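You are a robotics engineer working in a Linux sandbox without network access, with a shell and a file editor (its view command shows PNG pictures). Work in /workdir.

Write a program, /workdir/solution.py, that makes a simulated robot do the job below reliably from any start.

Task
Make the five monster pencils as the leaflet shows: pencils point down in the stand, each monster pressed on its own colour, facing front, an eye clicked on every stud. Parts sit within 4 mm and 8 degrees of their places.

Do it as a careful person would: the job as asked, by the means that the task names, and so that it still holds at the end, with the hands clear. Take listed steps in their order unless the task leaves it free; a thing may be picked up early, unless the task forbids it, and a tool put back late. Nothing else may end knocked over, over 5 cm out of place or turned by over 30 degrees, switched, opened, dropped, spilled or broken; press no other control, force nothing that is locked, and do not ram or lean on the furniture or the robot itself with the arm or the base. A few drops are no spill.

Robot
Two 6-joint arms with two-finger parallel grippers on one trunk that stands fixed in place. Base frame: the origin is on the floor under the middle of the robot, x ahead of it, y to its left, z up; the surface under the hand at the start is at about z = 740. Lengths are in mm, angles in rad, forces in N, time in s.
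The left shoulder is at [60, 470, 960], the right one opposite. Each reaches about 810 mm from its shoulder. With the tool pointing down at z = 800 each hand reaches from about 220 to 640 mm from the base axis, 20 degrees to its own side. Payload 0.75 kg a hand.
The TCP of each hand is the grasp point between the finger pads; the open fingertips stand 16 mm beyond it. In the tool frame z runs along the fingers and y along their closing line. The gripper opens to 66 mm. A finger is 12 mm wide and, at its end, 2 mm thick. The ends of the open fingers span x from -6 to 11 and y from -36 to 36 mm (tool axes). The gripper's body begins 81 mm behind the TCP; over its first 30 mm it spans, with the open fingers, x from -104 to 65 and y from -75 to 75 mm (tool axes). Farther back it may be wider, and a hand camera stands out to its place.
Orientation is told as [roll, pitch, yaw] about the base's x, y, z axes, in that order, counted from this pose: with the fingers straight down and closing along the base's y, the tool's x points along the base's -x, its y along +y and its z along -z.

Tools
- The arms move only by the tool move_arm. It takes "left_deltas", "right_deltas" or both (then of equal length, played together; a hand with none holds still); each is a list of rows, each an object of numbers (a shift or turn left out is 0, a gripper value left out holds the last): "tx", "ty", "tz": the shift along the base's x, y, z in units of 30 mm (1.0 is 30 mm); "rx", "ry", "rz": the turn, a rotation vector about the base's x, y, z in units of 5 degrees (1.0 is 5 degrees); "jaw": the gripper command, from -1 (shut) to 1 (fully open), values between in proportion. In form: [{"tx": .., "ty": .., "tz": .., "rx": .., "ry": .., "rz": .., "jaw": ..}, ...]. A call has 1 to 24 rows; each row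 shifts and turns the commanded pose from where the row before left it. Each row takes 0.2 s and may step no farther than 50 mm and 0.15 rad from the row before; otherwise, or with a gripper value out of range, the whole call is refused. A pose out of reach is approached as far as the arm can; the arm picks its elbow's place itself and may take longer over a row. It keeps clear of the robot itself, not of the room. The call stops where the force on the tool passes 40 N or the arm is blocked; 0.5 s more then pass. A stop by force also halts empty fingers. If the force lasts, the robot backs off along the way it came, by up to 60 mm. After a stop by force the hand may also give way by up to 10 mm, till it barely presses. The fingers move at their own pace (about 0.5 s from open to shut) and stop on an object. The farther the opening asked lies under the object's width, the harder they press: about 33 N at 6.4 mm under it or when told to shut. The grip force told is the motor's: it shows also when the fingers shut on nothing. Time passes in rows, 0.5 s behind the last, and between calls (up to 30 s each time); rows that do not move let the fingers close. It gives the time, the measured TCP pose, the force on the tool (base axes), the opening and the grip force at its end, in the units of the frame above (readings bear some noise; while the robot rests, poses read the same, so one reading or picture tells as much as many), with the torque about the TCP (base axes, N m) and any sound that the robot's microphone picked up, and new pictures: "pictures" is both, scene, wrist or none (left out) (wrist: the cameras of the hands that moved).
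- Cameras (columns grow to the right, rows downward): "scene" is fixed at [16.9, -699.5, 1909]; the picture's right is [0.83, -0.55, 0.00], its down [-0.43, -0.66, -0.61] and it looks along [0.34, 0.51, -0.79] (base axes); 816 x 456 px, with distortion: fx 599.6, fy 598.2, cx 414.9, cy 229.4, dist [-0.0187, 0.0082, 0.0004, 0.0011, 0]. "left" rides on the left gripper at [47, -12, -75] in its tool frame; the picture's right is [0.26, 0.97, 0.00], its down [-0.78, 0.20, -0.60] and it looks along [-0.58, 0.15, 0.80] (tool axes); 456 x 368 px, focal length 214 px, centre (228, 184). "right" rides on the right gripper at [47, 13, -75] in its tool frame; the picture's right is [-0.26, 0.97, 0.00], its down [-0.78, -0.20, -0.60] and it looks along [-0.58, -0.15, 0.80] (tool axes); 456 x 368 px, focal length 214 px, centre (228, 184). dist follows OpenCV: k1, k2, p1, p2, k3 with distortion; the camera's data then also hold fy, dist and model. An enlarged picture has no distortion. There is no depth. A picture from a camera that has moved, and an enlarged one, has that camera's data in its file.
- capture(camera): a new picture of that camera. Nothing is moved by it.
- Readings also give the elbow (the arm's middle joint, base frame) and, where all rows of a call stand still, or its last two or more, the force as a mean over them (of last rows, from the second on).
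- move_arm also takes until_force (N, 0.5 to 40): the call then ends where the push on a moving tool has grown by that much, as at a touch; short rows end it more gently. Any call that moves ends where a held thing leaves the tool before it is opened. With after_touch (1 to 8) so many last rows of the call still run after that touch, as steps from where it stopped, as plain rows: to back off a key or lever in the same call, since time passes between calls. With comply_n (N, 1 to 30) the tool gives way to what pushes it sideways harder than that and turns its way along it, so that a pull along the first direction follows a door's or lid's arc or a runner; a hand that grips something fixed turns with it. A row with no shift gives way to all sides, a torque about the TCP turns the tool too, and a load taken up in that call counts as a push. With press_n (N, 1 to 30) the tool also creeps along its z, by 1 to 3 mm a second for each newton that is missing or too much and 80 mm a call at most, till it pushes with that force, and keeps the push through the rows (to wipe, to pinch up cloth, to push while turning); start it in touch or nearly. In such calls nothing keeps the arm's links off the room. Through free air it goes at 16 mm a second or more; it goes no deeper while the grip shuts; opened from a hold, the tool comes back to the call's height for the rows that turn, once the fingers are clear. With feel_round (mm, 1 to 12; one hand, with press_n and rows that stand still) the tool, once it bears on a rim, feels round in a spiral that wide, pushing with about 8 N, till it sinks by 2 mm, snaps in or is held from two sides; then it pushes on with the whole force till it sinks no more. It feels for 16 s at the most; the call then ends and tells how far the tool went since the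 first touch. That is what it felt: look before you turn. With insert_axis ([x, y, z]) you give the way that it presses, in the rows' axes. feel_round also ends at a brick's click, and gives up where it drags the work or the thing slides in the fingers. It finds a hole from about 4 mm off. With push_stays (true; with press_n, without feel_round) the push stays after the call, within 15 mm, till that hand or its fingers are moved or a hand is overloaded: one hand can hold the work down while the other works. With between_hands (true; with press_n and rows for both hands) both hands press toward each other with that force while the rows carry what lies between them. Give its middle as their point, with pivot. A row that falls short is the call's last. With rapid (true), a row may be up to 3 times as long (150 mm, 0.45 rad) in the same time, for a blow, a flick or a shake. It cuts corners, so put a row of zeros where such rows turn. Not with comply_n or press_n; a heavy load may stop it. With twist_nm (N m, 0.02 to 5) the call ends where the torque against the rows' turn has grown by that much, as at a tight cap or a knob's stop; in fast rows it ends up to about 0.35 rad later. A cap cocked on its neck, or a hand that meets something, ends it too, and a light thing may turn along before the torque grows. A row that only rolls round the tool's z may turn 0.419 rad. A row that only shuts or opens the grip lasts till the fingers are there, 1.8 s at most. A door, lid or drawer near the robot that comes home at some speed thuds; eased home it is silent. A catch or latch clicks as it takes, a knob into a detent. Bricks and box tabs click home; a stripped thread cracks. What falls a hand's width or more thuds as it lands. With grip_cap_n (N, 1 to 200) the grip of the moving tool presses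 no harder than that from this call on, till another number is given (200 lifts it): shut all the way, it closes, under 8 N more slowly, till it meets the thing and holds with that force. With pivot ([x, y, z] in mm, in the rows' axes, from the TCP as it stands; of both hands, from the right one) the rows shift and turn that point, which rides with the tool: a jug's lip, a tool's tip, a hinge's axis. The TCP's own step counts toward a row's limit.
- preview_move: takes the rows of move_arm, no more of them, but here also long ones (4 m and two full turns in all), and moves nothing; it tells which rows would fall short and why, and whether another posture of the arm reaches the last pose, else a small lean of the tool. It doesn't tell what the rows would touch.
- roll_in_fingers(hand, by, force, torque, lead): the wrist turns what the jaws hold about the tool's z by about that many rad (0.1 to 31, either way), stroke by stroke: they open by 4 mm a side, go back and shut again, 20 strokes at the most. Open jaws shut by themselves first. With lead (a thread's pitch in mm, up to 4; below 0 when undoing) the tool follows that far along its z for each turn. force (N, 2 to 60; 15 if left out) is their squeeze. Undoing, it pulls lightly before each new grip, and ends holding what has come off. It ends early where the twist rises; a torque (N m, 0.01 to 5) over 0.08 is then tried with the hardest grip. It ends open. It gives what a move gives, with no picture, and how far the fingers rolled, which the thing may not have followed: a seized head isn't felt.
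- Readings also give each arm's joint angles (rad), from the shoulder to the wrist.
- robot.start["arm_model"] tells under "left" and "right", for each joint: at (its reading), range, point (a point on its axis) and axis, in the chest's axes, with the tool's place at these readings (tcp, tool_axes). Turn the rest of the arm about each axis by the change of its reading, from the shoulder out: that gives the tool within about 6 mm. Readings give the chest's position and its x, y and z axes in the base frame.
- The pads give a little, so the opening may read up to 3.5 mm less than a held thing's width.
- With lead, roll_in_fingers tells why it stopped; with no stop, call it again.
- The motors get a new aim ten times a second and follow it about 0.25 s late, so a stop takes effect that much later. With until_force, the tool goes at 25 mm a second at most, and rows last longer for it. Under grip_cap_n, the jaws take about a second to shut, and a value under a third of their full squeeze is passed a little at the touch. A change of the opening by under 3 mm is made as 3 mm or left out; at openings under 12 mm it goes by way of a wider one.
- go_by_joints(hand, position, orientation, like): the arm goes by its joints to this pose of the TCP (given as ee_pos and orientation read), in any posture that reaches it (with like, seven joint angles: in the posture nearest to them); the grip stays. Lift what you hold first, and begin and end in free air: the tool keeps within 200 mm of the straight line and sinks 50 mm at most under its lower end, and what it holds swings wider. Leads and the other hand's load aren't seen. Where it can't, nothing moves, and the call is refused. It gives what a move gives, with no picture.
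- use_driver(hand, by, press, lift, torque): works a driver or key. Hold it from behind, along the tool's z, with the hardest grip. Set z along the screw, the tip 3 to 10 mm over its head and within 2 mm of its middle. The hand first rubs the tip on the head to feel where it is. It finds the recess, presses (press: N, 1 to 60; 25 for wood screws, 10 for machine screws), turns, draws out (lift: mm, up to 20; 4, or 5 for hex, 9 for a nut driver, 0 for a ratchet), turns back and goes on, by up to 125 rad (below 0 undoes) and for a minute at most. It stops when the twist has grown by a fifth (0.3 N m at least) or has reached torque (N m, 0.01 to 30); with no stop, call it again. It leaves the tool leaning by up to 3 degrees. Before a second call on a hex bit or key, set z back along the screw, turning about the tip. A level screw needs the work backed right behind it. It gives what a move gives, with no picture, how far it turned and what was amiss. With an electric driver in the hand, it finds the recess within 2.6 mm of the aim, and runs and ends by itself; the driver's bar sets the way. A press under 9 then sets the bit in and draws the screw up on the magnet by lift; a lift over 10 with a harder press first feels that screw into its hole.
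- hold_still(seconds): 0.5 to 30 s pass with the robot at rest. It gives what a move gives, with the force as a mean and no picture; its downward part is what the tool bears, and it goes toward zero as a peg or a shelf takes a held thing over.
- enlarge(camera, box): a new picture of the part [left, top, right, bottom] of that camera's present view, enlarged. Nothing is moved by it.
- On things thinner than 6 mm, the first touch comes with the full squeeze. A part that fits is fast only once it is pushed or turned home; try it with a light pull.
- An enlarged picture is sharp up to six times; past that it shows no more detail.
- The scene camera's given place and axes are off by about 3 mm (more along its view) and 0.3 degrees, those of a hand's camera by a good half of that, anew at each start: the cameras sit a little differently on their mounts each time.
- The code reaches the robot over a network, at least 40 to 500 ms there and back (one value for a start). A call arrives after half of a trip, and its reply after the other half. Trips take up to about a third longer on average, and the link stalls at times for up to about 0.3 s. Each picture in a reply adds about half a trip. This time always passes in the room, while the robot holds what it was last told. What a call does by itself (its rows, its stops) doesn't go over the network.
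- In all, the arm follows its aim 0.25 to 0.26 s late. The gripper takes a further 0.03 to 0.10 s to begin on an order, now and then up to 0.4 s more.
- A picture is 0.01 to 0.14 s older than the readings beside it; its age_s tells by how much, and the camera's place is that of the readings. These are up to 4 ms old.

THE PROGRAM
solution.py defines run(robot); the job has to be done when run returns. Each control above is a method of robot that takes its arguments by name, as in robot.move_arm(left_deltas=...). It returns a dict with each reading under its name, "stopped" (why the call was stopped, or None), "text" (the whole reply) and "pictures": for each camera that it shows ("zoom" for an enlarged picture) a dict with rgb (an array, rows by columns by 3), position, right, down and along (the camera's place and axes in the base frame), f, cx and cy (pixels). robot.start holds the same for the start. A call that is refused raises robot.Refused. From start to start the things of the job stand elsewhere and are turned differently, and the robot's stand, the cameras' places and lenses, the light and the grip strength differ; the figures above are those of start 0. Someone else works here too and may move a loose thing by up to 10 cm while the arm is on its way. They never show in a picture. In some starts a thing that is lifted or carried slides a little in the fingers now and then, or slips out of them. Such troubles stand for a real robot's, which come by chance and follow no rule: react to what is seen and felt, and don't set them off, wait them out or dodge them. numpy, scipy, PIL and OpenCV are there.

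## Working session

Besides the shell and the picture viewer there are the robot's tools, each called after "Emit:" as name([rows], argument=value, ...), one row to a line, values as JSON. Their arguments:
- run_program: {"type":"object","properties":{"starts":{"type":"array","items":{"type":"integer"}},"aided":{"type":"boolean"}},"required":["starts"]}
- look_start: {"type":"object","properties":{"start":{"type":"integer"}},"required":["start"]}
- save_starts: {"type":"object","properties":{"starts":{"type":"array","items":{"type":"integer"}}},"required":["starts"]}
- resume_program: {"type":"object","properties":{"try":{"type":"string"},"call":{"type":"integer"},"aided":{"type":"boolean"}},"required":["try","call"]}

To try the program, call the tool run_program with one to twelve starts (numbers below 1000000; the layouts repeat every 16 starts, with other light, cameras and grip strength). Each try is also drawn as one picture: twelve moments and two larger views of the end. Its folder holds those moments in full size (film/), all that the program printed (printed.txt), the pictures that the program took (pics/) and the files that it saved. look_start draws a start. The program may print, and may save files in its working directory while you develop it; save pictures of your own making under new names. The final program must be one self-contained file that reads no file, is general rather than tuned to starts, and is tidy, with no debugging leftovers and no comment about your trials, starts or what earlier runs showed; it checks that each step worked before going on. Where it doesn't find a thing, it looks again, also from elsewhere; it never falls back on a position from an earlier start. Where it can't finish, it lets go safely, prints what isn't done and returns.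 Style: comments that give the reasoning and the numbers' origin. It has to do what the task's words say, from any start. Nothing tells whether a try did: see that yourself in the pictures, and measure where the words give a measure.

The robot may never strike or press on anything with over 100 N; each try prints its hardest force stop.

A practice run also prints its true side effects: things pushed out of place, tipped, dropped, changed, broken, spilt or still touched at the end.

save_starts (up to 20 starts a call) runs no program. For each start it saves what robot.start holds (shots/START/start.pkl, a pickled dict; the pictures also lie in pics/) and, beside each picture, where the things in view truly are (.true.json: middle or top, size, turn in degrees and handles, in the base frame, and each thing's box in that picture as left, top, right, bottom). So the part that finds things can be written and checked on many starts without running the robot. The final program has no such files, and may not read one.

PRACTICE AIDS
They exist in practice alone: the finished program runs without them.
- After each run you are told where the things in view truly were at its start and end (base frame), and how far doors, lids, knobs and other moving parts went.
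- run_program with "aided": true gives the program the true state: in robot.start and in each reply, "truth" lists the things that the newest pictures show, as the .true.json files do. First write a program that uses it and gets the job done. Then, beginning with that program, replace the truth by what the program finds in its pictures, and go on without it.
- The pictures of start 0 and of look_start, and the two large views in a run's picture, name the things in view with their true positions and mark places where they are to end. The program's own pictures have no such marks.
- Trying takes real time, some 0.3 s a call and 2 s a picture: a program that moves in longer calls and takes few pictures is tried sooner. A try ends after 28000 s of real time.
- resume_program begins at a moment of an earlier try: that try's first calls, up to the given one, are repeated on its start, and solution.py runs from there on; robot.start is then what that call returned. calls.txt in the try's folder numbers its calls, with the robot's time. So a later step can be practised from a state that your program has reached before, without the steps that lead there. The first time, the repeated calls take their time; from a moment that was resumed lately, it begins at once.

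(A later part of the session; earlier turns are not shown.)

```bash
cd /workdir; wc -l src/*.py; cat build.py; cat src/a_geo.py src/b_arm.py
```

```text
   95 src/a_geo.py
  417 src/b_arm.py
  108 src/c_cal.py
  154 src/d_see.py
  102 src/e_find.py
   88 src/f_close.py
   59 src/g_world.py
  113 src/h_plan.py
   79 src/i_survey.py
   95 src/j_look.py
  221 src/k_job.py
   30 src/s_dev.py
   10 src/t_1.py
   33 src/t_2.py
   17 src/t_3.py
    9 src/t_4.py
   17 src/t_cal.py
   13 src/t_close.py
 1660 total
"""python3 build.py [final] [extra files...]: join src/[a-s]_*.py (+ extras) into solution.py"""
import sys,glob,re
final='final' in sys.argv; extra=[a for a in sys.argv[1:] if a.endswith('.py')]; ck=[a for a in sys.argv[1:] if ':' in a]
files=sorted(glob.glob('/workdir/src/[a-s]_*.py'))+['/workdir/src/'+e for e in extra]
out=[]
for f in files:
    for l in open(f):
        if l.rstrip().endswith('#dev'):
            if not final: out.append(l)
        elif l.lstrip().startswith('#final '):
            if final: out.append(l.replace('#final ',''))
        else: out.append(l)
s=''.join(out)
for c in ck:
    import base64,pickle
    r,n=c.split(':'); b=open(f'/workdir/runs/{r}/ck_{n}.pkl','rb').read(); s+='\nBLOB=%r\n'%base64.b64encode(b); print('resume',r,'call',pickle.loads(b)[0])
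if final: s=re.sub(r'\n{4,}','\n\n\n',s).rstrip()+'\n'
open('/workdir/solution.py','w').write(s)
"""Make the five monster pencils: pencils into the stand, monsters onto them, eyes onto the studs.

Lengths are in mm, angles in rad unless a name or comment says degrees, all in the base frame.
"""
import itertools
from typing import NamedTuple

import cv2
import numpy as np
from scipy.sparse import coo_matrix
from scipy.sparse.csgraph import connected_components
from scipy.spatial.transform import Rotation
import pickle, time, os  #dev
np.set_printoptions(suppress=True, precision=1, linewidth=200)  #dev
OUT = open(os.environ.get('LOGF', 'o.txt'), 'w', buffering=1)  #dev
def log(*a): print(*[round(float(x), 2) if isinstance(x, (float, np.floating)) else x for x in a], file=OUT)  #dev

# ---------------------------------------------------------------- geometry

UP = np.array([0., 0., 1.])
DOWNWARD = np.diag([-1., 1., -1.])      # the tool's axes where its orientation reads [0, 0, 0]
norm = np.linalg.norm


class Trouble(Exception):
    """A step could not be done as planned; the message says what was seen."""


def unit(v):
    return v / norm(v, axis=-1, keepdims=True)


def turn(axis, angle):
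    """Rotation about base axis 0, 1 or 2; an array of angles gives an array of matrices."""
    i, j = (axis + 1) % 3, (axis + 2) % 3
    R = np.zeros(np.shape(angle) + (3, 3))
    R[..., axis, axis] = 1
    R[..., i, i] = R[..., j, j] = np.cos(angle)
    R[..., j, i] = np.sin(angle)
    R[..., i, j] = -np.sin(angle)
    return R


def rotation(vector):
    return Rotation.from_rotvec(vector).as_matrix()


def turn_between(R0, R1):
    """Rotation vector, in base axes, that takes R0 to R1."""
    return Rotation.from_matrix(R1 @ np.swapaxes(R0, -1, -2)).as_rotvec()


def tool(azimuth, tilt, roll=0):
    """Tool axes, from degrees: the fingers lean `tilt` from straight down toward `azimuth`.

    With roll 0 they close level and the hand's camera is on the underside.
    """
    a, t, r = (np.radians(x) for x in (azimuth, tilt, roll))
    return turn(2, a) @ turn(1, -t) @ DOWNWARD @ turn(2, r)


def heading(v):
    return np.arctan2(v[..., 1], v[..., 0])


def wrap(angle):
    return (angle + np.pi) % (2 * np.pi) - np.pi


def combinations(*values):
    """Every combination of the given values, as one flat array for each argument."""
    return [g.ravel() for g in np.meshgrid(*values, indexing='ij')]


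def solid(centre, half=(0, 0, 0), radius=0., axes=np.eye(3)):
    """A box of the given half sizes, grown by `radius`: so also a ball or a rod."""
    return np.r_[centre, half, radius, axes.ravel()]


def rod(a, b, radius):
    z = unit(b - a)
    x = unit(np.cross(z, [0.36, 0.48, 0.8]))
    return solid((a + b) / 2, (0, 0, norm(b - a) / 2), radius, np.stack([x, np.cross(z, x), z], 1))


def distance(points, solids):
    """How far each point is from the nearest of the solids; below zero inside one."""
    best = np.full(points.shape[:-1], np.inf)
    for s in solids:
        beyond = np.abs((points - s[:3]) @ s[7:].reshape(3, 3)) - s[3:6]
        d = np.sqrt((np.maximum(beyond, 0) ** 2).sum(-1)) + np.minimum(beyond.max(-1), 0) - s[6]
        best = np.minimum(best, d)
    return best


# ---------------------------------------------------------------- the arms

# Link lengths and joint ranges are those of robot.start["arm_model"], less its idle third joint.
# The wrist's pitch is kept above 0.25: at zero two axes line up and rows stall.
UPPER_ARM = np.array([59.55, 0., 300.])
FOREARM, HAND = 300., 199.7
LOWEST = np.array([-3.0, -1.75, 0.3, -2.98, 0.25, -2.98])
HIGHEST = np.array([3.0, 1.17, 2.95, 2.98, 2.1, 2.98])
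# Measured on the joints: how far an aim has to reverse before the joint follows (friction),
# how far a joint hangs under its aim, and how far it gives for each N mm of load.
PLAY = np.array([5, 34, 12, 7, 7, 7]) * 1e-3
SAG = np.array([0, 16, 5, 0, 2, 0]) * 1e-3
GIVE = np.array([4, 5, 1.5, 17, 3.5, 40]) * 1e-6
OPEN = 66.
PARKED = np.array([0.25, -0.5, 2.1, 0., 1.3, 0.2])      # drawn back, high over its own side


def hand_balls(side, gap):
    """Balls (x, y, z, radius in tool axes) that fill the hand at an opening.

    A finger is a wedge, 17 wide and 2.5 thick at its end and 58 by 20 at its root. Behind the
    fingers come their rail, the motor, the camera on one side and its counterweight on the other.
    """
    balls = []
    for z, across, finger in itertools.product((14.8, 11, 6, 0, -9, -21, -36, -54), (-1, 0, 1), (-1, 1)):
        back = 17 - z
        radius = 1.25 + 0.128 * back
        balls.append((2.5 - 0.035 * back + across * (8.5 + 0.3 * back - radius),
                      finger * (gap / 2 + 1.25 + 0.238 * back), z, radius))
    balls += [(x, y, -84, 13) for x in (-6, 18) for y in np.linspace(-63, 63, 8)]
    balls += [(-3, 0, z, 40) for z in (-125, -160, -200)]
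    balls += [(53, 15 * side, -81, 17), (38, 12 * side, -95, 16), (-82, 0, -105, 30), (-50, 0, -120, 22)]
    return np.array(balls, float)


class Grip(NamedTuple):
    """A part's origin and axes in the tool's axes; or arrays of them, for many grips."""
    at: np.ndarray
    axes: np.ndarray

    def pose(self, place, axes):
        """The tool's pose when the part has this one."""
        R = axes @ np.swapaxes(self.axes, -1, -2)
        return place - (R @ self.at[..., None])[..., 0], R

    def only(self, index):
        return Grip(self.at[index], self.axes[index])


class Arm:
    """One arm: its kinematics, what it must keep clear of, and its moves.

    `q` are the true joint angles (the readings plus the calibrated offsets). The tool
    move_arm takes shifts of a commanded pose; `aim` is that pose, kept as joint readings.
    """

    def __init__(self, rig, name):
        self.rig, self.name = rig, name
        self.side = 1 if name == 'right' else -1
        self.shoulder = np.array([60., -470. * self.side, 960.])
        self.offset = np.zeros(6)
        self.slack = np.zeros(6)        # which end of its play each joint lies at
        self.held = self.grip = None    # the part in the hand, and how it sits there
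        self.balance = np.ones(3)       # the camera's white balance
        self.reading = None
        start = rig.robot.start
        self.read(start)
        self.aim = self.reading.copy()
        p, R = self.pose()
        camera = (start.get('pictures') or {}).get(name) or rig.robot.capture(camera=name)['pictures'][name]  #dev
        #final camera = start['pictures'][name]
        axes = Rotation.from_matrix(np.stack([camera[k] for k in ('right', 'down', 'along')], 1)).as_matrix()
        self.mount = self.told_mount = R.T @ (camera['position'] - p), R.T @ axes
        self.lens = camera['f'], np.array([camera['cx'], camera['cy']]), np.array(camera['rgb'].shape[1::-1])

    # -- kinematics

    def chain(self, q):
        """Elbow, wrist, TCP and tool axes for one set of joint angles or an array of them."""
        waist = turn(2, self.side * q[..., 0])
        elbow = self.shoulder + waist @ turn(1, q[..., 1]) @ UPPER_ARM
        forearm = waist @ turn(1, q[..., 1] + q[..., 2])
        wrist = elbow + FOREARM * forearm[..., 2]
        R = forearm @ turn(2, self.side * q[..., 3]) @ turn(1, q[..., 4]) @ turn(2, self.side * q[..., 5])
        return elbow, wrist, wrist + HAND * R[..., 2], R

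    def joints(self, p, R):
        """Joint angles for tool poses, elbow up and wrist pitched forward; NaN out of reach."""
        w = p - HAND * R[..., 2] - self.shoulder
        upper, crank = norm(UPPER_ARM), np.arctan2(UPPER_ARM[0], UPPER_ARM[2])
        bend = np.arccos(np.clip(((w * w).sum(-1) - upper ** 2 - FOREARM ** 2) / (2 * upper * FOREARM), -1, 1))
        lean = (np.arctan2(norm(w[..., :2], axis=-1), w[..., 2])
                - np.arctan2(FOREARM * np.sin(bend), upper + FOREARM * np.cos(bend)))
        M = np.swapaxes(turn(2, heading(w)) @ turn(1, lean + bend), -1, -2) @ R
        q = np.stack([self.side * heading(w), lean - crank, bend + crank,
                      self.side * np.arctan2(M[..., 1, 2], M[..., 0, 2]), np.arccos(np.clip(M[..., 2, 2], -1, 1)),
                      self.side * np.arctan2(M[..., 2, 1], -M[..., 2, 0])], -1)
        return np.where(((q > LOWEST) & (q < HIGHEST)).all(-1, keepdims=True), q, np.nan)

    def jacobian(self, q, point=np.zeros(3)):
        """Shift of a point of the tool (three rows) and its turn (three more) for each joint."""
        _, _, p, R = self.chain(np.r_[[q], q + 1e-5 * np.eye(6)])
        p = p + R @ point
        return np.c_[p[1:] - p[0], turn_between(R[0], R[1:])].T / 1e-5

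    @staticmethod
    def strain(q):
        """Zero well within the joints' ranges, one at an end of one, infinite out of reach."""
        margin = np.minimum(q - LOWEST, HIGHEST - q)
        return np.nan_to_num((np.maximum(1 - margin / 0.35, 0) ** 2).sum(-1), nan=np.inf)

    @property
    def q(self):
        return self.reading + self.offset

    def pose(self):
        return self.chain(self.q)[2:]

    def where(self, point):
        p, R = self.pose()
        return p + R @ point

    def local(self, point):
        p, R = self.pose()
        return R.T @ (point - p)

    def read(self, reply):
        """Take over a reply. The joint readings are coarse (1.5 mrad), so the told pose refines them."""
        q = np.delete(reply[self.name + '_joint angles'], 2)
        _, _, p, R = self.chain(q)
        told = Rotation.from_euler('xyz', reply[self.name + '_orientation']).as_matrix() @ DOWNWARD
        weight = 1 / np.repeat([0.12, 1e-3, 6e-4], [3, 3, 6])
        miss = np.r_[reply[self.name + '_ee_pos'] - p, turn_between(R, told), np.zeros(6)]
        q = q + np.linalg.lstsq(np.r_[self.jacobian(q), np.eye(6)] * weight[:, None], miss * weight, rcond=None)[0]
        if self.reading is not None:    # a joint that creeps toward its aim uses up its slack
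            self.slack = np.clip(self.slack - (q - self.reading), -PLAY / 2, PLAY / 2)
        self.reading = q
        self.gap = reply[self.name + '_finger_gap']
        self.force = np.array(reply.get(self.name + '_mean force', reply[self.name + '_force']))
        if self.held:
            self.held.place, self.held.axes = self.where(self.grip.at), self.pose()[1] @ self.grip.axes

    def hold(self, part):
        """Note that the part, where it now is, rides with the tool."""
        self.held, self.grip = part, Grip(self.local(part.place), self.pose()[1].T @ part.axes)

    # -- keeping clear

    def solids(self, q=None):
        """This arm as an obstacle for the other one."""
        elbow, wrist, p, R = self.chain(self.q if q is None else q)
        half = self.gap / 2
        return ([rod(self.shoulder, elbow, 55), rod(elbow, wrist, 48), rod(wrist, p - 125 * R[:, 2], 42),
                 solid(p + R @ [6, 0, -84], (24, 75, 12), 0, R),
                 solid(p + R @ [0, 0, -50], (24, half + 22, 22), 3, R),
                 solid(p + R @ [2, 0, -18], (15, half + 12, 12), 2, R),
                 solid(p + R @ [2, 0, 5], (9, half + 5, 11), 1, R)]
                + [solid(p + R @ b[:3], radius=b[3]) for b in hand_balls(self.side, 0)[-4:]])

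    def clearance(self, q, solids, gap=None):
        """Least distance of hand, forearm and load from the solids; -inf for a pose out of reach."""
        q = np.atleast_2d(q)
        clear = np.full(len(q), -np.inf)
        reached = ~np.isnan(q[:, 0])
        elbow, wrist, p, R = self.chain(q[reached])
        balls = hand_balls(self.side, self.gap if gap is None else gap)
        if self.held and gap is None:
            load = self.held.balls()
            balls = np.r_[balls, np.c_[self.grip.at + load[:, :3] @ self.grip.axes.T, load[:, 3]]]
        forearm = elbow[:, None] + np.linspace(0, 0.85, 6)[:, None] * (wrist - elbow)[:, None]
        points = np.concatenate([p[:, None] + balls[:, :3] @ np.swapaxes(R, 1, 2), forearm], 1)
        clear[reached] = (distance(points, solids) - np.r_[balls[:, 3], np.full(6, 45)]).min(1, initial=np.inf)
        return clear

    def obstacles(self, without=()):
        return self.rig.world.solids((self.held, *without)) + self.rig.other(self).solids()

    def between(self, q0, q1, step):
        """Joint angles from q0 (left out) to q1, so close that no part of the hand moves over `step`."""
        lever = np.array([650, 650, 480, 220, 220, 130])
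        n = int(max(norm((q1 - q0) * lever) / step, np.abs(q1 - q0).sum() / 0.145)) + 1   # a row turns 0.15 at most
        return q0 + (q1 - q0) * np.arange(1, n + 1)[:, None] / n

    def route(self, goal, solids):
        """Corners of a clear way in joint space: straight, or by random poses above the two ends."""
        ends = np.array([self.q, goal])
        at_ends = self.clearance(ends, solids)
        tcp = self.chain(ends)[2]

        def clear(q0, q1):
            # 22 mm covers the arm's lag and sag; next to an end the room there has to do
            way = self.between(q0, q1, 14)
            from_ends = norm(self.chain(way)[2][:, None] - tcp, axis=2)
            wanted = np.minimum((at_ends - 2 + 0.1 * from_ends).min(1), 22)
            return (self.clearance(way, solids) > wanted).all()

        if clear(*ends):
            return [goal]
        rng = np.random.default_rng(self.rig.calls)
        trees = [[[ends[0]]], [[ends[1]]]]
        for attempt in range(600):
            k = attempt % 2
            branch = trees[k][rng.integers(len(trees[k]))] if attempt > 30 else trees[k][0]
            _, _, p, R = self.chain(branch[-1])
            via = self.joints(p + rng.uniform([-120, -50, -10], [10, 50, 140]), rotation(rng.normal(0, 0.12, 3)) @ R)
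            if np.isnan(via[0]) or attempt % 5 == 4:
                via = branch[-1] + rng.uniform(0.1, 0.7, 6) * (PARKED - branch[-1])
            if not clear(branch[-1], via):
                continue
            trees[k].append(branch + [via])
            for far in trees[1 - k][:1] + trees[1 - k][1:][-3:]:
                if clear(via, far[-1]):
                    corners = trees[k][-1] + far[::-1]
                    return (corners[::-1] if k else corners)[1:]
        raise Trouble('no clear way for the %s arm' % self.name)

    # -- moving

    def send(self, aims, hold=0, jaw=None, **options):
        """Play joint aims as rows, then `hold` still rows. Gives the last reply."""
        _, _, p, R = self.chain(np.array([self.aim, *aims]))
        rows = []
        if len(aims):
            steps = np.c_[np.diff(p, axis=0) / 30, np.degrees(turn_between(R[:-1], R[1:])) / 5]
            rows = [dict(zip(('tx', 'ty', 'tz', 'rx', 'ry', 'rz'), step)) for step in steps.tolist()]
        rows += [{'tx': 0.} for _ in range(hold)]
        if jaw is not None:
            rows[0]['jaw'] = float(np.clip(2 * jaw / OPEN - 1, -1, 1))
        for first in range(0, len(rows), 24):
            reply = self.rig.call('move_arm', **{self.name + '_deltas': rows[first:first + 24]}, **options)
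            if reply['stopped']:        # the robot then takes the measured pose as the commanded one
                self.aim, self.slack = self.reading.copy(), np.zeros(6)
                raise Trouble('the %s arm was stopped: %s' % (self.name, reply['stopped']))
        if len(aims):
            self.aim = aims[-1].copy()
        return reply

    def follow(self, way, step, anew=False, **options):
        """Go through true joint angles. Each aim leads its joint by half the play, so none lags.

        A short move keeps the sag that the arm has now; a long one (`anew`) starts from the usual.
        """
        hang = -SAG if anew else self.aim - self.reading - self.slack
        slack, last, aims = self.slack, self.q, [self.aim]
        for q, size in zip(way, np.broadcast_to(step, len(way))):
            slack, last = np.clip(slack + 6 * (q - last), -PLAY / 2, PLAY / 2), q
            aims += list(self.between(aims[-1], q - self.offset + hang + slack, min(size, 28)))
        reply = self.send(aims[1:], **options)
        self.slack = slack
        return reply

    def travel(self, goal, without=(), **options):
        """Go to joint angles by a clear way, slowly where things are near."""
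        if np.isnan(goal).any():
            raise Trouble('the %s arm cannot reach its goal' % self.name)
        solids = self.obstacles(without)
        corners = [self.q] + self.route(goal, solids)
        way = np.concatenate([self.between(a, b, 24) for a, b in zip(corners, corners[1:])])
        room = self.clearance(way, solids)
        log('  travel', self.name, self.chain(goal)[2], len(corners) - 2, 'room', room.min())  #dev
        return self.follow(way, np.clip(0.6 * room, 8, 28), anew=True, **options)

    def straight(self, p, R):
        """Joint angles along a straight line of the tool, about every 5 mm."""
        p0, R0 = self.pose()
        swing = turn_between(R0, R)
        share = np.linspace(0, 1, int(max(norm(p - p0) / 5, norm(swing) / 0.03)) + 2)[1:, None]
        return self.joints(p0 + share * (p - p0), rotation(share * swing) @ R0)

    def slide(self, p, R=None, step=10, **options):
        """Move the tool straight to a pose, `step` mm a row."""
        way = self.straight(p, self.pose()[1] if R is None else R)
        if np.isnan(way).any() or np.abs(np.diff(np.r_[[self.q], way], axis=0)).max() > 0.4:
            raise Trouble('the %s arm cannot go straight there' % self.name)
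        stride = max(1, int(step / 8))
        return self.follow(way[::-stride][::-1], 1.6 * step, **options)

    def nudge(self, point, target, R, within, sink=0.):
        """One correction of a point of the tool toward a target, by the readings.

        A joint that has to reverse first crosses its play, which is uncertain; so this uses the
        set of joints that promises the least miss, in units of `within`, that doubt counted in.
        With `sink`, the shoulder lowers the aim by so much while the others keep the line.
        """
        J, within = self.jacobian(self.q, point), np.array(within)
        miss = np.r_[target - self.where(point), turn_between(self.pose()[1], R)]
        used, drive = np.array(list(itertools.product((0., 1.), repeat=6))), np.zeros(6)
        if sink:
            drive[1] = sink / -J[2, 1]
            used, miss, within[2] = used[used[:, 1] == 0], miss - J @ drive, np.inf
            drive[1] += 0.8 * (np.sign(sink) * PLAY[1] / 2 - self.slack[1])
        J, miss = J / within[:, None], miss / within
        Js = J * used[:, None]
        moves = np.linalg.solve(np.swapaxes(Js, 1, 2) @ Js + 100 * np.eye(6), (miss @ Js)[..., None])[..., 0]
        cross = (np.sign(moves) * PLAY / 2 - self.slack) * used
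        doubt = norm(J, axis=0) * (0.12 * np.abs(cross) + 0.15 * np.abs(moves))
        best = np.argmin(((moves @ J.T - miss) ** 2 + doubt ** 2).sum(1))
        change, before, slack = drive + moves[best] + 0.7 * cross[best], self.reading, self.slack
        reply = self.send(self.between(self.aim, self.aim + change, 20), hold=1)
        went = self.reading - before
        self.slack = np.where((np.abs(went) > 2e-3) & (went * change > 0), np.sign(change) * PLAY / 2,
                              np.clip(slack + change - went, -PLAY / 2, PLAY / 2))
        return reply

    def settle(self, point, target, R, within, tries):
        """Correct till the miss (three shifts, three turns) is within bounds, or the tries are used up."""
        for attempt in range(tries + 1):
            miss = np.r_[target - self.where(point), turn_between(self.pose()[1], R)]
            if (np.abs(miss) < within).all() or attempt == tries:
                log('   settle', self.name, attempt, miss[:3], np.degrees(miss[3:]))  #dev
                return
            self.nudge(point, target, R, within)

    def lag(self, point):
        """The shoulder's lag behind its aim, as a push downward at a point of the tool; friction is in it."""
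        return (self.aim - self.reading)[1] / (GIVE[1] * -self.jacobian(self.q, point)[2, 1])

    def relax(self):
        """Aim at where the arm is, so that it pushes no more and stays when it lets go."""
        self.send(self.between(self.aim, self.reading - SAG, 20), hold=1)
        self.slack = np.clip(self.aim - self.reading + SAG, -PLAY / 2, PLAY / 2)

    def fingers(self, gap, **options):
        return self.send([], hold=4, jaw=gap, **options)

    def park(self):
        if norm(self.q - PARKED) > 0.2:
            self.travel(PARKED)

    # -- its camera

    def view(self, picture, reading=None):
        _, _, p, R = self.chain(self.q if reading is None else reading + self.offset)
        view = View(picture, p + R @ self.mount[0], R @ self.mount[1], self.balance)
        balls = hand_balls(self.side, self.gap)[:48]
        for finger in balls[0::2], balls[1::2]:
            skin = finger[:, None, :3] + (finger[:, None, 3:] + 1) * np.r_[np.eye(3), -np.eye(3)]
            outline = np.clip(view.project(p + skin.reshape(-1, 3) @ R.T), -9999, 9999)
            cv2.fillConvexPoly(view.open, cv2.convexHull(outline.astype(np.int32)), 0)
        return view

    def picture(self):
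        """The whole picture, taken at rest."""
        return self.send([], hold=1, pictures='wrist')['pictures'][self.name]

    def zoom(self, point, half):
        """An enlarged picture of all within `half` mm of a point."""
        p, R = self.pose()
        f, middle, size = self.lens
        seen = (point - p - R @ self.mount[0]) @ R @ self.mount[1]
        at = f * seen[:2] / max(seen[2], 1) + middle
        if (at < 0).any() or (at > size).any():
            raise Trouble('the %s camera does not face the thing' % self.name)
        # off the axis the picture is stretched; six times enlarged is as sharp as it gets
        scale = np.clip(2 * f * half * norm(seen) / seen[2] ** 2 / size[1], 1 / 6, 1)
        corner = np.clip(at - size * scale / 2, 0, size * (1 - scale))
        box = np.r_[corner, corner + size * scale].round().astype(int).tolist()
        picture = self.rig.call('enlarge', camera=self.name, box=box)['pictures']['zoom']
        view, (_, _, p, R) = self.view(picture), self.chain(self.reading)
        view.place += picture['position'] - p - R @ self.told_mount[0]      # the arm creeps on after a move
        self.rig.kept(view)  #dev
        return view


class View:
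    """A picture with the calibrated place and axes (right, down, along) of its camera.

    `open` marks what the hand's own fingers leave free.
    """

    def __init__(self, picture, place, axes, balance):
        self.rgb = np.minimum(picture['rgb'] * balance, 255).astype(np.uint8)
        self.place, self.axes, self.open = place, axes, np.ones(self.rgb.shape[:2], np.uint8)
        self.f, self.middle = picture['f'], np.array([picture['cx'], picture['cy']])

    def project(self, points):
        seen = (points - self.place) @ self.axes
        return self.f * seen[..., :2] / np.maximum(seen[..., 2:], 1e-3) + self.middle

    def rays(self, pixels):
        flat = (np.asarray(pixels) - self.middle) / self.f
        return unit(np.concatenate([flat, np.ones_like(flat[..., :1])], -1) @ self.axes.T)

    def sample(self, points, image=None):
        """The picture (or one made from it) at a 2D array of points; zero outside it."""
        at = np.clip(self.project(points) - 0.5, -9, 9999).astype(np.float32)
        return cv2.remap(self.rgb if image is None else image, at[..., 0], at[..., 1], cv2.INTER_LINEAR)


class Rig:
    """The robot's two arms and the world that they work in."""

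    def __init__(self, robot, world):
        self.robot, self.world, self.calls = robot, world, 0
        self.truth, self.nviews, self.tag = robot.start.get('truth'), 0, ''  #dev
        self.arms = Arm(self, 'left'), Arm(self, 'right')

    def other(self, arm):
        return self.arms[arm is self.arms[0]]

    def call(self, name, **arguments):
        reply = getattr(self.robot, name)(**arguments)
        self.calls += 1
        self.truth = reply.get('truth', self.truth)  #dev
        for line in reply['text'].split('\n'):  #dev
            if not line.startswith(('time', 'left', 'right', 'chest', 'taken', 'stops so')) and 'times; it' not in line: log('    >>', self.calls, line)  #dev
        if 'left_joint angles' in reply:
            for arm in self.arms:
                arm.read(reply)
        return reply

    def kept(self, view):  #dev
        self.nviews += 1; view.n = self.nviews; view.truth = self.truth; view.tag = self.tag; view.hands = [(a.pose(), a.gap) for a in self.arms]  #dev
        with open('views.pkl', 'ab') as f: pickle.dump({**view.__dict__, 'call': self.calls}, f)  #dev
        return view  #dev
```

```bash
cd /workdir; cat src/c_cal.py src/d_see.py src/e_find.py
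```

```text
# ---------------------------------------------------------------- calibration

# The hands lie some degrees from where they are read, because each joint's zero is off. The
# offsets, and each camera's seat on its hand, follow from marks that many pictures share.
# One sigma for each: six joints (the wrist's are the worst), the seat's shift and its turn.
DOUBTS = np.r_[np.radians([1, 1, 1, 2.5, 2.5, 2.5]), [2.5] * 3, np.radians([0.2] * 3)]


def landmarks(view):
    """SIFT marks of a picture, as rays in the camera's axes; the dark fingers are left out."""
    grey = cv2.resize(cv2.cvtColor(view.rgb, cv2.COLOR_RGB2GRAY), None, fx=2, fy=2, interpolation=cv2.INTER_CUBIC)
    smooth = cv2.medianBlur(grey, 9)
    bright = (cv2.erode(smooth, np.ones((7, 7))) > 0.35 * np.percentile(smooth, 75)).astype(np.uint8)
    marks, words = cv2.SIFT_create(1500, contrastThreshold=0.02).detectAndCompute(grey, bright)
    if len(marks) < 2:
        return np.zeros((0, 3)), np.zeros((0, 128), np.float32)
    pixels = (np.array([m.pt for m in marks]) + 0.25) / 2
    return view.rays(pixels) @ view.axes, np.sqrt(words / (words.sum(1, keepdims=True) + 1e-6))


def shared_marks(views):
    """For each sighting of a mark that three pictures or more show: its picture, mark and ray."""
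    rays, words = zip(*map(landmarks, views))
    first = np.cumsum([0] + [len(r) for r in rays])
    links = []
    for i, j in itertools.combinations(range(len(views)), 2):
        if min(len(rays[i]), len(rays[j])) < 12:
            continue
        likeness = words[i] @ words[j].T
        best, second = -np.partition(-likeness, 1, axis=1)[:, :2].T
        a = np.flatnonzero(1 - best < 0.62 * (1 - second))      # Lowe's ratio of 0.79, squared
        b = likeness[a].argmax(1)
        plane = unit(np.cross(views[j].place - views[i].place, rays[i][a] @ views[i].axes.T))
        near = np.abs((plane * (rays[j][b] @ views[j].axes.T)).sum(1)) < 0.17
        a, b = a[near], b[near]
        if len(a) < 12:
            continue
        flat = [r[:, :2] / r[:, 2:] for r in (rays[i][a], rays[j][b])]
        fits = cv2.findEssentialMat(*flat, np.eye(3), cv2.RANSAC, 0.999, 0.8 / views[i].f)[1]
        if fits is not None and fits.sum() >= 12:
            links.append(np.c_[first[i] + a, first[j] + b][fits[:, 0] > 0])
    if not links:
        raise Trouble('the pictures share no marks')
    links = np.concatenate(links)
    graph = coo_matrix((np.ones(len(links)), links.T), (first[-1],) * 2)
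    mark = connected_components(graph, directed=False)[1]
    picture = np.repeat(np.arange(len(views)), np.diff(first))
    sightings = np.bincount(mark)
    pictures = np.bincount(np.unique(np.c_[mark, picture], axis=0)[:, 0])
    keep = ((pictures >= 3) & (sightings <= 1.3 * pictures))[mark]
    return picture[keep], np.unique(mark[keep], return_inverse=True)[1], np.concatenate(rays)[keep]


def crossing(places, rays, weights=1., group=None):
    """The point nearest to all rays; with `group`, one point for each group of them."""
    across = (np.eye(3) - rays[:, :, None] * rays[:, None]) * np.reshape(weights, (-1, 1, 1))
    terms = np.concatenate([across, across @ places[:, :, None]], 2).reshape(len(rays), 12)
    index = np.zeros(len(rays), int) if group is None else group
    sums = np.stack([np.bincount(index, column) for column in terms.T], 1).reshape(-1, 3, 4)
    points = np.linalg.solve(sums[..., :3] + 1e-12 * np.eye(3), sums[..., 3:])[..., 0]
    return points[0] if group is None else points


def calibrate(rig, shots):
    """Fit joint offsets and camera seats to (arm, reading, picture) shots.

    Gives the marks that fit well, and whether they were enough.
    """
    picture, mark, seen = shared_marks([arm.view(shot, reading) for arm, reading, shot in shots])

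    def seat(arm, x):
        x = x.reshape(2, 12)[rig.arms.index(arm)] * DOUBTS
        return x[:6], (arm.told_mount[0] + x[6:9], rotation(x[9:]) @ arm.told_mount[1])

    def cameras(x):
        places, axes = [], []
        for arm, reading, _ in shots:
            offset, mount = seat(arm, x)
            _, _, p, R = arm.chain(reading + offset)
            places.append(p + R @ mount[0])
            axes.append(R @ mount[1])
        return np.array(places), np.array(axes)

    def misses(x, weights):
        """How far, in pixels, each ray passes its mark; how far away that is; and the marks."""
        places, axes = (a[picture] for a in cameras(x))
        rays = (axes @ seen[..., None])[..., 0]
        marks = crossing(places, rays, weights, mark)
        to_mark = marks[mark] - places
        return 214 * (unit(to_mark) - rays), norm(to_mark, axis=1), marks

    x, weights = np.zeros(24), np.ones(len(mark))
    for scale in np.r_[np.geomspace(12, 0.5, 12), [0.5] * 6]:     # wrong matches fade out gradually
        miss, far, marks = misses(x, weights)
        trust = 1 / (1 + (norm(miss, axis=1) / scale) ** 2) ** 2 + 1e-6
        weights = trust * (400 / np.maximum(far, 100)) ** 2
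        miss = misses(x, weights)[0]
        root = np.sqrt(trust)[:, None] / (2 * scale)
        J = np.stack([((misses(x + step, weights)[0] - miss) * root).ravel() for step in 1e-3 * np.eye(24)], 1) / 1e-3
        x -= np.linalg.solve(J.T @ J + np.eye(24), J.T @ (miss * root).ravel() + x)
    doubt = np.sqrt(np.diag(np.linalg.inv(J.T @ J + np.eye(24)))).reshape(2, 12) * DOUBTS
    log('calibrated', len(mark), (trust > .25).mean(), np.median(norm(miss, axis=1)), np.bincount(picture, trust > .25).astype(int))  #dev
    for arm, d in zip(rig.arms, doubt): o, m = seat(arm, x); log(' ', arm.name, np.degrees(o) * 10, m[0], np.degrees(turn_between(arm.told_mount[1], m[1])) * 10, 'doubt', np.degrees(d[:6]) * 10, d[6:9])  #dev
    for arm in rig.arms:
        arm.offset, arm.mount = seat(arm, x)
    return marks[np.bincount(mark, trust > 0.25) >= 4], (trust > 0.25).sum() > 500 and doubt[:, :6].max() < np.radians(0.4)


# ---------------------------------------------------------------- what pictures show

# The leaflet's order, from the robot's left, with each colour's hue, the hue's spread (degrees)
# and its least saturation. Orange needs much, as wood has its hue; blue some, as the wall has.
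COLOURS = {'green': (95, 40, 0.3), 'purple': (280, 30, 0.25), 'orange': (24, 9, 0.6),
           'blue': (220, 18, 0.38), 'red': (358, 13, 0.4)}


def ramp(x, zero, one):
    return np.clip((x - zero) / (one - zero), 0, 1)


class Sheet:
    """Pictures resampled on a square grid of points, `step` apart along two unit directions."""

    def __init__(self, centre, directions, half, step):
        self.centre, self.directions, self.step = centre, np.array(directions), step
        self.at = self.offsets(*np.broadcast_to(half, 2))
        self.grid = centre + self.at @ self.directions

    def offsets(self, across, along=None):
        ticks = [np.arange(-n, n + 1) * self.step for n in (int(across / self.step), int((along or across) / self.step))]
        return np.stack(np.meshgrid(*ticks), -1)

    def show(self, rgb):
        self.rgb = rgb.astype(np.float32)
        self.hue, self.saturation, self.value = np.moveaxis(cv2.cvtColor(self.rgb, cv2.COLOR_RGB2HSV), -1, 0)
        self.grey = self.rgb.mean(2)

    def blur(self, image, sigma):
        return cv2.GaussianBlur(image.astype(np.float32), (0, 0), sigma / self.step)

    def hued(self, colour):
        hue, spread, _ = COLOURS[colour]
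        return ramp(np.abs((self.hue - hue + 180) % 360 - 180), 1.5 * spread, spread) * (self.value > 12)

    def tint(self, colour):
        least = COLOURS[colour][2]
        return self.hued(colour) * ramp(self.saturation, least - 0.08, least + 0.08)

    def mean(self, image, where):
        """The mean of an image over a mask (made from `offsets`), laid round each grid point."""
        return cv2.filter2D(image.astype(np.float32), -1, where / where.sum(), borderType=cv2.BORDER_REPLICATE)

    def ring(self, image, inner, outer, squash=1.):
        r = norm(self.offsets(outer) / [1, squash], axis=2)
        return self.mean(image, (r >= inner) & (r <= outer))

    def dark_spot(self, radius, squash=1.):
        """How much darker than its rim a disc round each point is, as a share."""
        rim = self.ring(self.grey, 1.2 * radius, 1.7 * radius, squash)
        return 1 - (self.ring(self.grey, 0, 0.9 * radius, squash) + 5) / (rim + 5)

    def best(self, score):
        """The grid point with the highest score, and that score."""
        i = np.unravel_index(np.argmax(score), score.shape)
        return self.grid[i], score[i]


class Mosaic(Sheet):
    """The median of some views on a plane, level unless told; sharp for what lies in that plane."""

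    def __init__(self, views, centre, half, step, directions=np.eye(3)[:2]):
        super().__init__(centre, directions, half, step)
        self.layers, self.usable = [], []
        for view in views:      # a view flatter than 25 degrees is mostly hidden by other things
            steep = np.abs(unit(self.grid - view.place) @ np.cross(*directions)) > 0.42
            self.usable.append(steep & (view.sample(self.grid, view.open) > 0))
            self.layers.append(np.where(self.usable[-1][..., None], view.sample(self.grid), np.uint8(255)))
        count, ranked = np.sum(self.usable, 0), np.sort(self.layers, axis=0)
        self.show(np.mean([np.take_along_axis(ranked, k[None, ..., None], 0)[0]
                           for k in (np.maximum(count - 1, 0) // 2, count // 2)], 0))
        self.seen = count >= min(2, len(views) // 3 + 1)

    def agreement(self):
        """How well the views' fine detail coincides."""
        detail = []
        for layer, usable in zip(self.layers, self.usable):
            shade = np.log(layer + np.float32(20))
            inner = cv2.erode(usable.astype(np.uint8), np.ones((int(20 / self.step),) * 2))
            detail.append((shade - self.blur(shade, 4)) * inner[..., None])
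        return (np.sum(detail, 0) ** 2).sum() - np.square(detail).sum()


def cylinder(radius, low, high, axes=np.eye(3)):
    """Points round both rims of a cylinder along the z of `axes`."""
    rim = radius * turn(2, np.arange(24) * np.pi / 12)[:, :, 0]
    return np.r_[rim + low * UP, rim + high * UP] @ axes.T


class Patch(Sheet):
    """One view round a point, upright and square to the line of sight."""

    def __init__(self, view, centre, half, step=0.2):
        self.sight = unit(centre - view.place)
        right = unit(np.cross(self.sight, UP))
        super().__init__(centre, [right, np.cross(right, self.sight)], half, step)
        self.view, self.open = view, view.sample(self.grid, view.open) > 0
        self.show(view.sample(self.grid))

    def outline(self, size, *bodies):
        """A mask, `size` to each side, of how convex bodies (as points round the origin) show here."""
        mask = np.zeros(self.offsets(size).shape[:2], np.uint8)
        for body in bodies:
            nearer = 1 / (1 + body @ self.sight / norm(self.centre - self.view.place))
            corners = (nearer[:, None] * body @ self.directions.T / self.step + len(mask) // 2) * 16
            cv2.fillConvexPoly(mask, cv2.convexHull(corners.round().astype(np.int32)), 1, shift=4)
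        return mask

    def contrast(self, feature, mask, rim):
        """Round each point: the feature just within the mask's edge, less that just outside it."""
        depth = [cv2.distanceTransform(m, cv2.DIST_L2, 5) * self.step for m in (mask, 1 - mask)]
        inside, outside = (self.mean(feature, (d > 0) & (d < rim)) for d in depth)
        return inside - outside

    def rim(self, shade, radius, squash=1.):
        """Round each point: the share of a circle along which the shade falls outward, however faintly."""
        slope = np.stack(np.gradient(self.blur(shade, 0.3), self.step)[::-1], -1)
        slope /= norm(slope, axis=2, keepdims=True) + 0.03
        at = self.offsets(radius + 2) / [1, squash] + 1e-6
        weight = np.exp(-((norm(at, axis=2) - radius) / 0.4) ** 2)
        inward = (-unit(at / [1, squash]) * weight[..., None] / weight.sum()).astype(np.float32)
        return sum(cv2.filter2D(slope[..., k], -1, inward[..., k].copy()) for k in (0, 1))

    def peak(self, score, reach):
        """The middle of the score's highest peak within reach of the centre, as a sighting."""
        score = np.where(norm(self.at, axis=2) <= reach, score, 0)
        top, height = self.best(score)
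        weight = np.maximum(score - 0.85 * height, 0) * (norm(self.grid - top, axis=2) < 2) + 1e-12
        self.found = np.tensordot(weight / weight.sum(), self.grid), height  #dev
        return Sighting(self.view.place, np.tensordot(weight / weight.sum(), self.grid), height)


class Sighting(NamedTuple):
    """A line of sight from a camera through a point, and how plain the thing there was."""
    camera: np.ndarray
    point: np.ndarray
    score: float

    def at_height(self, z):
        return self.camera + (self.point - self.camera) * (z - self.camera[2]) / (self.point[2] - self.camera[2])


def meeting(sightings, guess=None):
    """Where lines of sight meet, and by how much they miss; a guess settles what they leave open."""
    places = np.array([s.camera for s in sightings])
    rays = unit(np.array([s.point for s in sightings]) - places)
    if guess is None:
        point = crossing(places, rays)
    else:
        point = crossing(np.r_[places, [guess] * 3], np.r_[rays, np.eye(3)], [1.] * len(rays) + [1e-3] * 3)
    return point, norm(np.cross(point - places, rays), axis=1).max()


# ---------------------------------------------------------------- finding things from above

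# Sizes, measured in the pictures. Heights are over the mat, which lies 9 over the table's 740.
MAT = 749.
PENCIL_LENGTH, PENCIL_HEIGHT = 175., 18.
STAND_HEIGHT, HOLE_PITCH, HOLE_DEPTH = 56., 66., 50.
WOOD = np.array([0.3, 0., -0.3])        # bare wood's red, green and blue, less its grey, as shares
PEG_HEIGHT = 43.                        # of the middle of a monster on its peg
EYE_HEIGHT, PUPIL = 9.7, np.array([-9.2, 0., 5.1])      # the ball's middle; the pupil from there


def find_holes(top):
    """The stand's five holes, left to right, in a mosaic of its top; and how plain they are."""
    wood = ramp(top.rgb[..., 0] / (top.rgb[..., 2] + 1), 1.1, 1.25)
    on_mat = ramp(top.ring(wood, 50, 65), 0.85, 0.65)        # unlike the table's own wood
    spot = top.blur(np.sqrt(np.clip(top.dark_spot(6), 0, 0.4)) * top.ring(wood, 9, 22) * on_mat * top.seen, 1.5)
    found = []
    for angle in np.radians(np.arange(-40, 40.1, 0.5)):
        row = np.outer(np.arange(2, -3, -1) * HOLE_PITCH, turn(2, angle)[:, 1])
        shifted = [cv2.warpAffine(spot, np.c_[np.eye(2), -h[:2] / top.step], spot.shape[::-1]) for h in row]
        middle, score = top.best(np.mean(shifted, 0) + np.min(shifted, 0))
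        found.append((middle + row, score / 2))
    return max(found, key=lambda f: f[1])


def find_monster(mosaic, colour):
    """Middle and plainness of a round blob of the colour; cloths and the leaflet are too wide."""
    tint = mosaic.tint(colour) * mosaic.seen
    return mosaic.best(mosaic.ring(tint, 0, 20) - mosaic.ring(tint, 34, 46))


def find_line(sheet, colour, angles):
    """Rough middle, direction and plainness of a pencil in a sheet's plane, at one of these degrees."""
    paint = sheet.hued(colour) * np.maximum(sheet.saturation - COLOURS[colour][2] / 2, 0) * sheet.seen
    at, found = sheet.offsets(80), []
    for angle in np.radians(angles):    # a strip 7 wide, not more: the rack's rails have 14
        along, across = np.abs(np.moveaxis(at @ turn(2, angle)[:2, :2], -1, 0))
        sides = (across > 5.5) & (across < 8.5)
        strip = sheet.mean(paint, (along < 76) & (across < 3)) - 1.3 * sheet.mean(paint, (along < 76) & sides)
        found.append((*sheet.best(strip), angle))
    middle, score, angle = max(found, key=lambda f: f[1])
    way, side = turn(2, angle)[:2, :2].T @ sheet.directions
    if score < 0.02:
        return middle, way, 0.
    paint = paint * np.maximum(paint - sheet.ring(paint, 7, 12), 0)
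    for _ in range(3):      # the line through the painted points near it
        along, across = (sheet.grid - middle) @ way, (sheet.grid - middle) @ side
        near = (np.abs(along) < 80) & (np.abs(across) < 7)
        slope, shift = np.polyfit(along[near], across[near], 1, w=np.sqrt(paint[near] + 1e-9))
        middle, way, side = middle + shift * side, unit(way + slope * side), unit(side - slope * way)
    return middle, way, score


def find_pencil(sheet, colour):
    """Middle, direction from point to end, and plainness of a lying pencil."""
    middle, way, score = find_line(sheet, colour, np.arange(0, 180, 2.))
    if not score:
        return middle, way, score
    # Of its ends, one is blunt and one a cone of bare wood, 18 long: try that either way round.
    along, across = (sheet.grid - middle) @ way, np.abs((sheet.grid - middle) @ np.cross(UP, way))
    near = (across < 5) & (np.abs(np.abs(along) - 86) < 24) & sheet.seen
    slices, which = np.unique(2 * np.round(along[near] / 2), return_inverse=True)
    chroma = sheet.rgb[near] / (sheet.grey[near, None] + 10)
    chroma = np.stack([np.bincount(which, c - chroma.mean(1)) for c in chroma.T], 1) / np.bincount(which)[:, None]
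    fits = []
    for shift, sign in itertools.product(np.arange(-20, 20.1, 0.5), (1, -1)):
        from_point = sign * (slices - shift) + PENCIL_LENGTH / 2
        rest = chroma - np.outer(np.interp(from_point, [3, 17, 21], [0, 0.5, 0]), WOOD)
        model = np.c_[np.ones(len(slices)), np.interp(from_point, [17, 21, 172, 177], [0, 1, 1, 0])]
        fits.append((((model @ np.linalg.lstsq(model, rest, rcond=None)[0] - rest) ** 2).sum(), shift, sign))
    _, shift, sign = min(fits)
    log('   pencil', colour, round(score, 2), min(f[0] for f in fits if f[2] != sign) / min(fits)[0])  #dev
    return middle + shift * way, sign * way, score


def find_pupils(mosaic, allowed):
    """Black dots on an unpainted ground, with their plainness, the plainest first."""
    plain = ramp(mosaic.ring(mosaic.saturation, 6, 16), 0.25, 0.15) * (mosaic.ring(mosaic.seen, 0, 8) > 0.99)
    all_round = np.min([mosaic.mean(mosaic.grey, norm(mosaic.offsets(10) - 7 * turn(2, a)[:2, 0], axis=2) < 2.5)
                        for a in np.arange(8) * np.pi / 4], 0)
    score = (1 - mosaic.ring(mosaic.grey, 0, 2.2) / (all_round + 1)) * plain * allowed
    found = []
    for _ in range(12):
        found.append(mosaic.best(score))
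        score[norm(mosaic.grid - found[-1][0], axis=2) < 16] = 0
    return found


def find_leaflet(marks):
    """The leaflet as a solid: the plane that holds most marks over the table, with a wide rim."""
    marks = marks[(marks[:, 2] > MAT + 40) & (norm(marks[:, :2], axis=1) < 1000)]
    trios = marks[np.random.default_rng(0).integers(len(marks), size=(300, 3))]
    normals = unit(np.cross(trios[:, 1] - trios[:, 0], trios[:, 2] - trios[:, 0]) + 1e-9)
    on_plane = np.abs(marks @ normals.T - (normals * trios[:, 0]).sum(1)) < 4
    marks = marks[on_plane[:, on_plane.sum(0).argmax()]]
    normal = np.linalg.svd(marks - marks.mean(0), full_matrices=False)[2][2]
    across = unit(np.cross(UP, normal))
    axes = np.stack([normal, across, np.cross(normal, across)], 1)
    low, high = np.percentile(marks @ axes, [1, 99], axis=0)
    return solid(axes @ (low + high) / 2 - 40 * axes[:, 2], (high - low) / 2 + [0, 50, 70], 0, axes)
```

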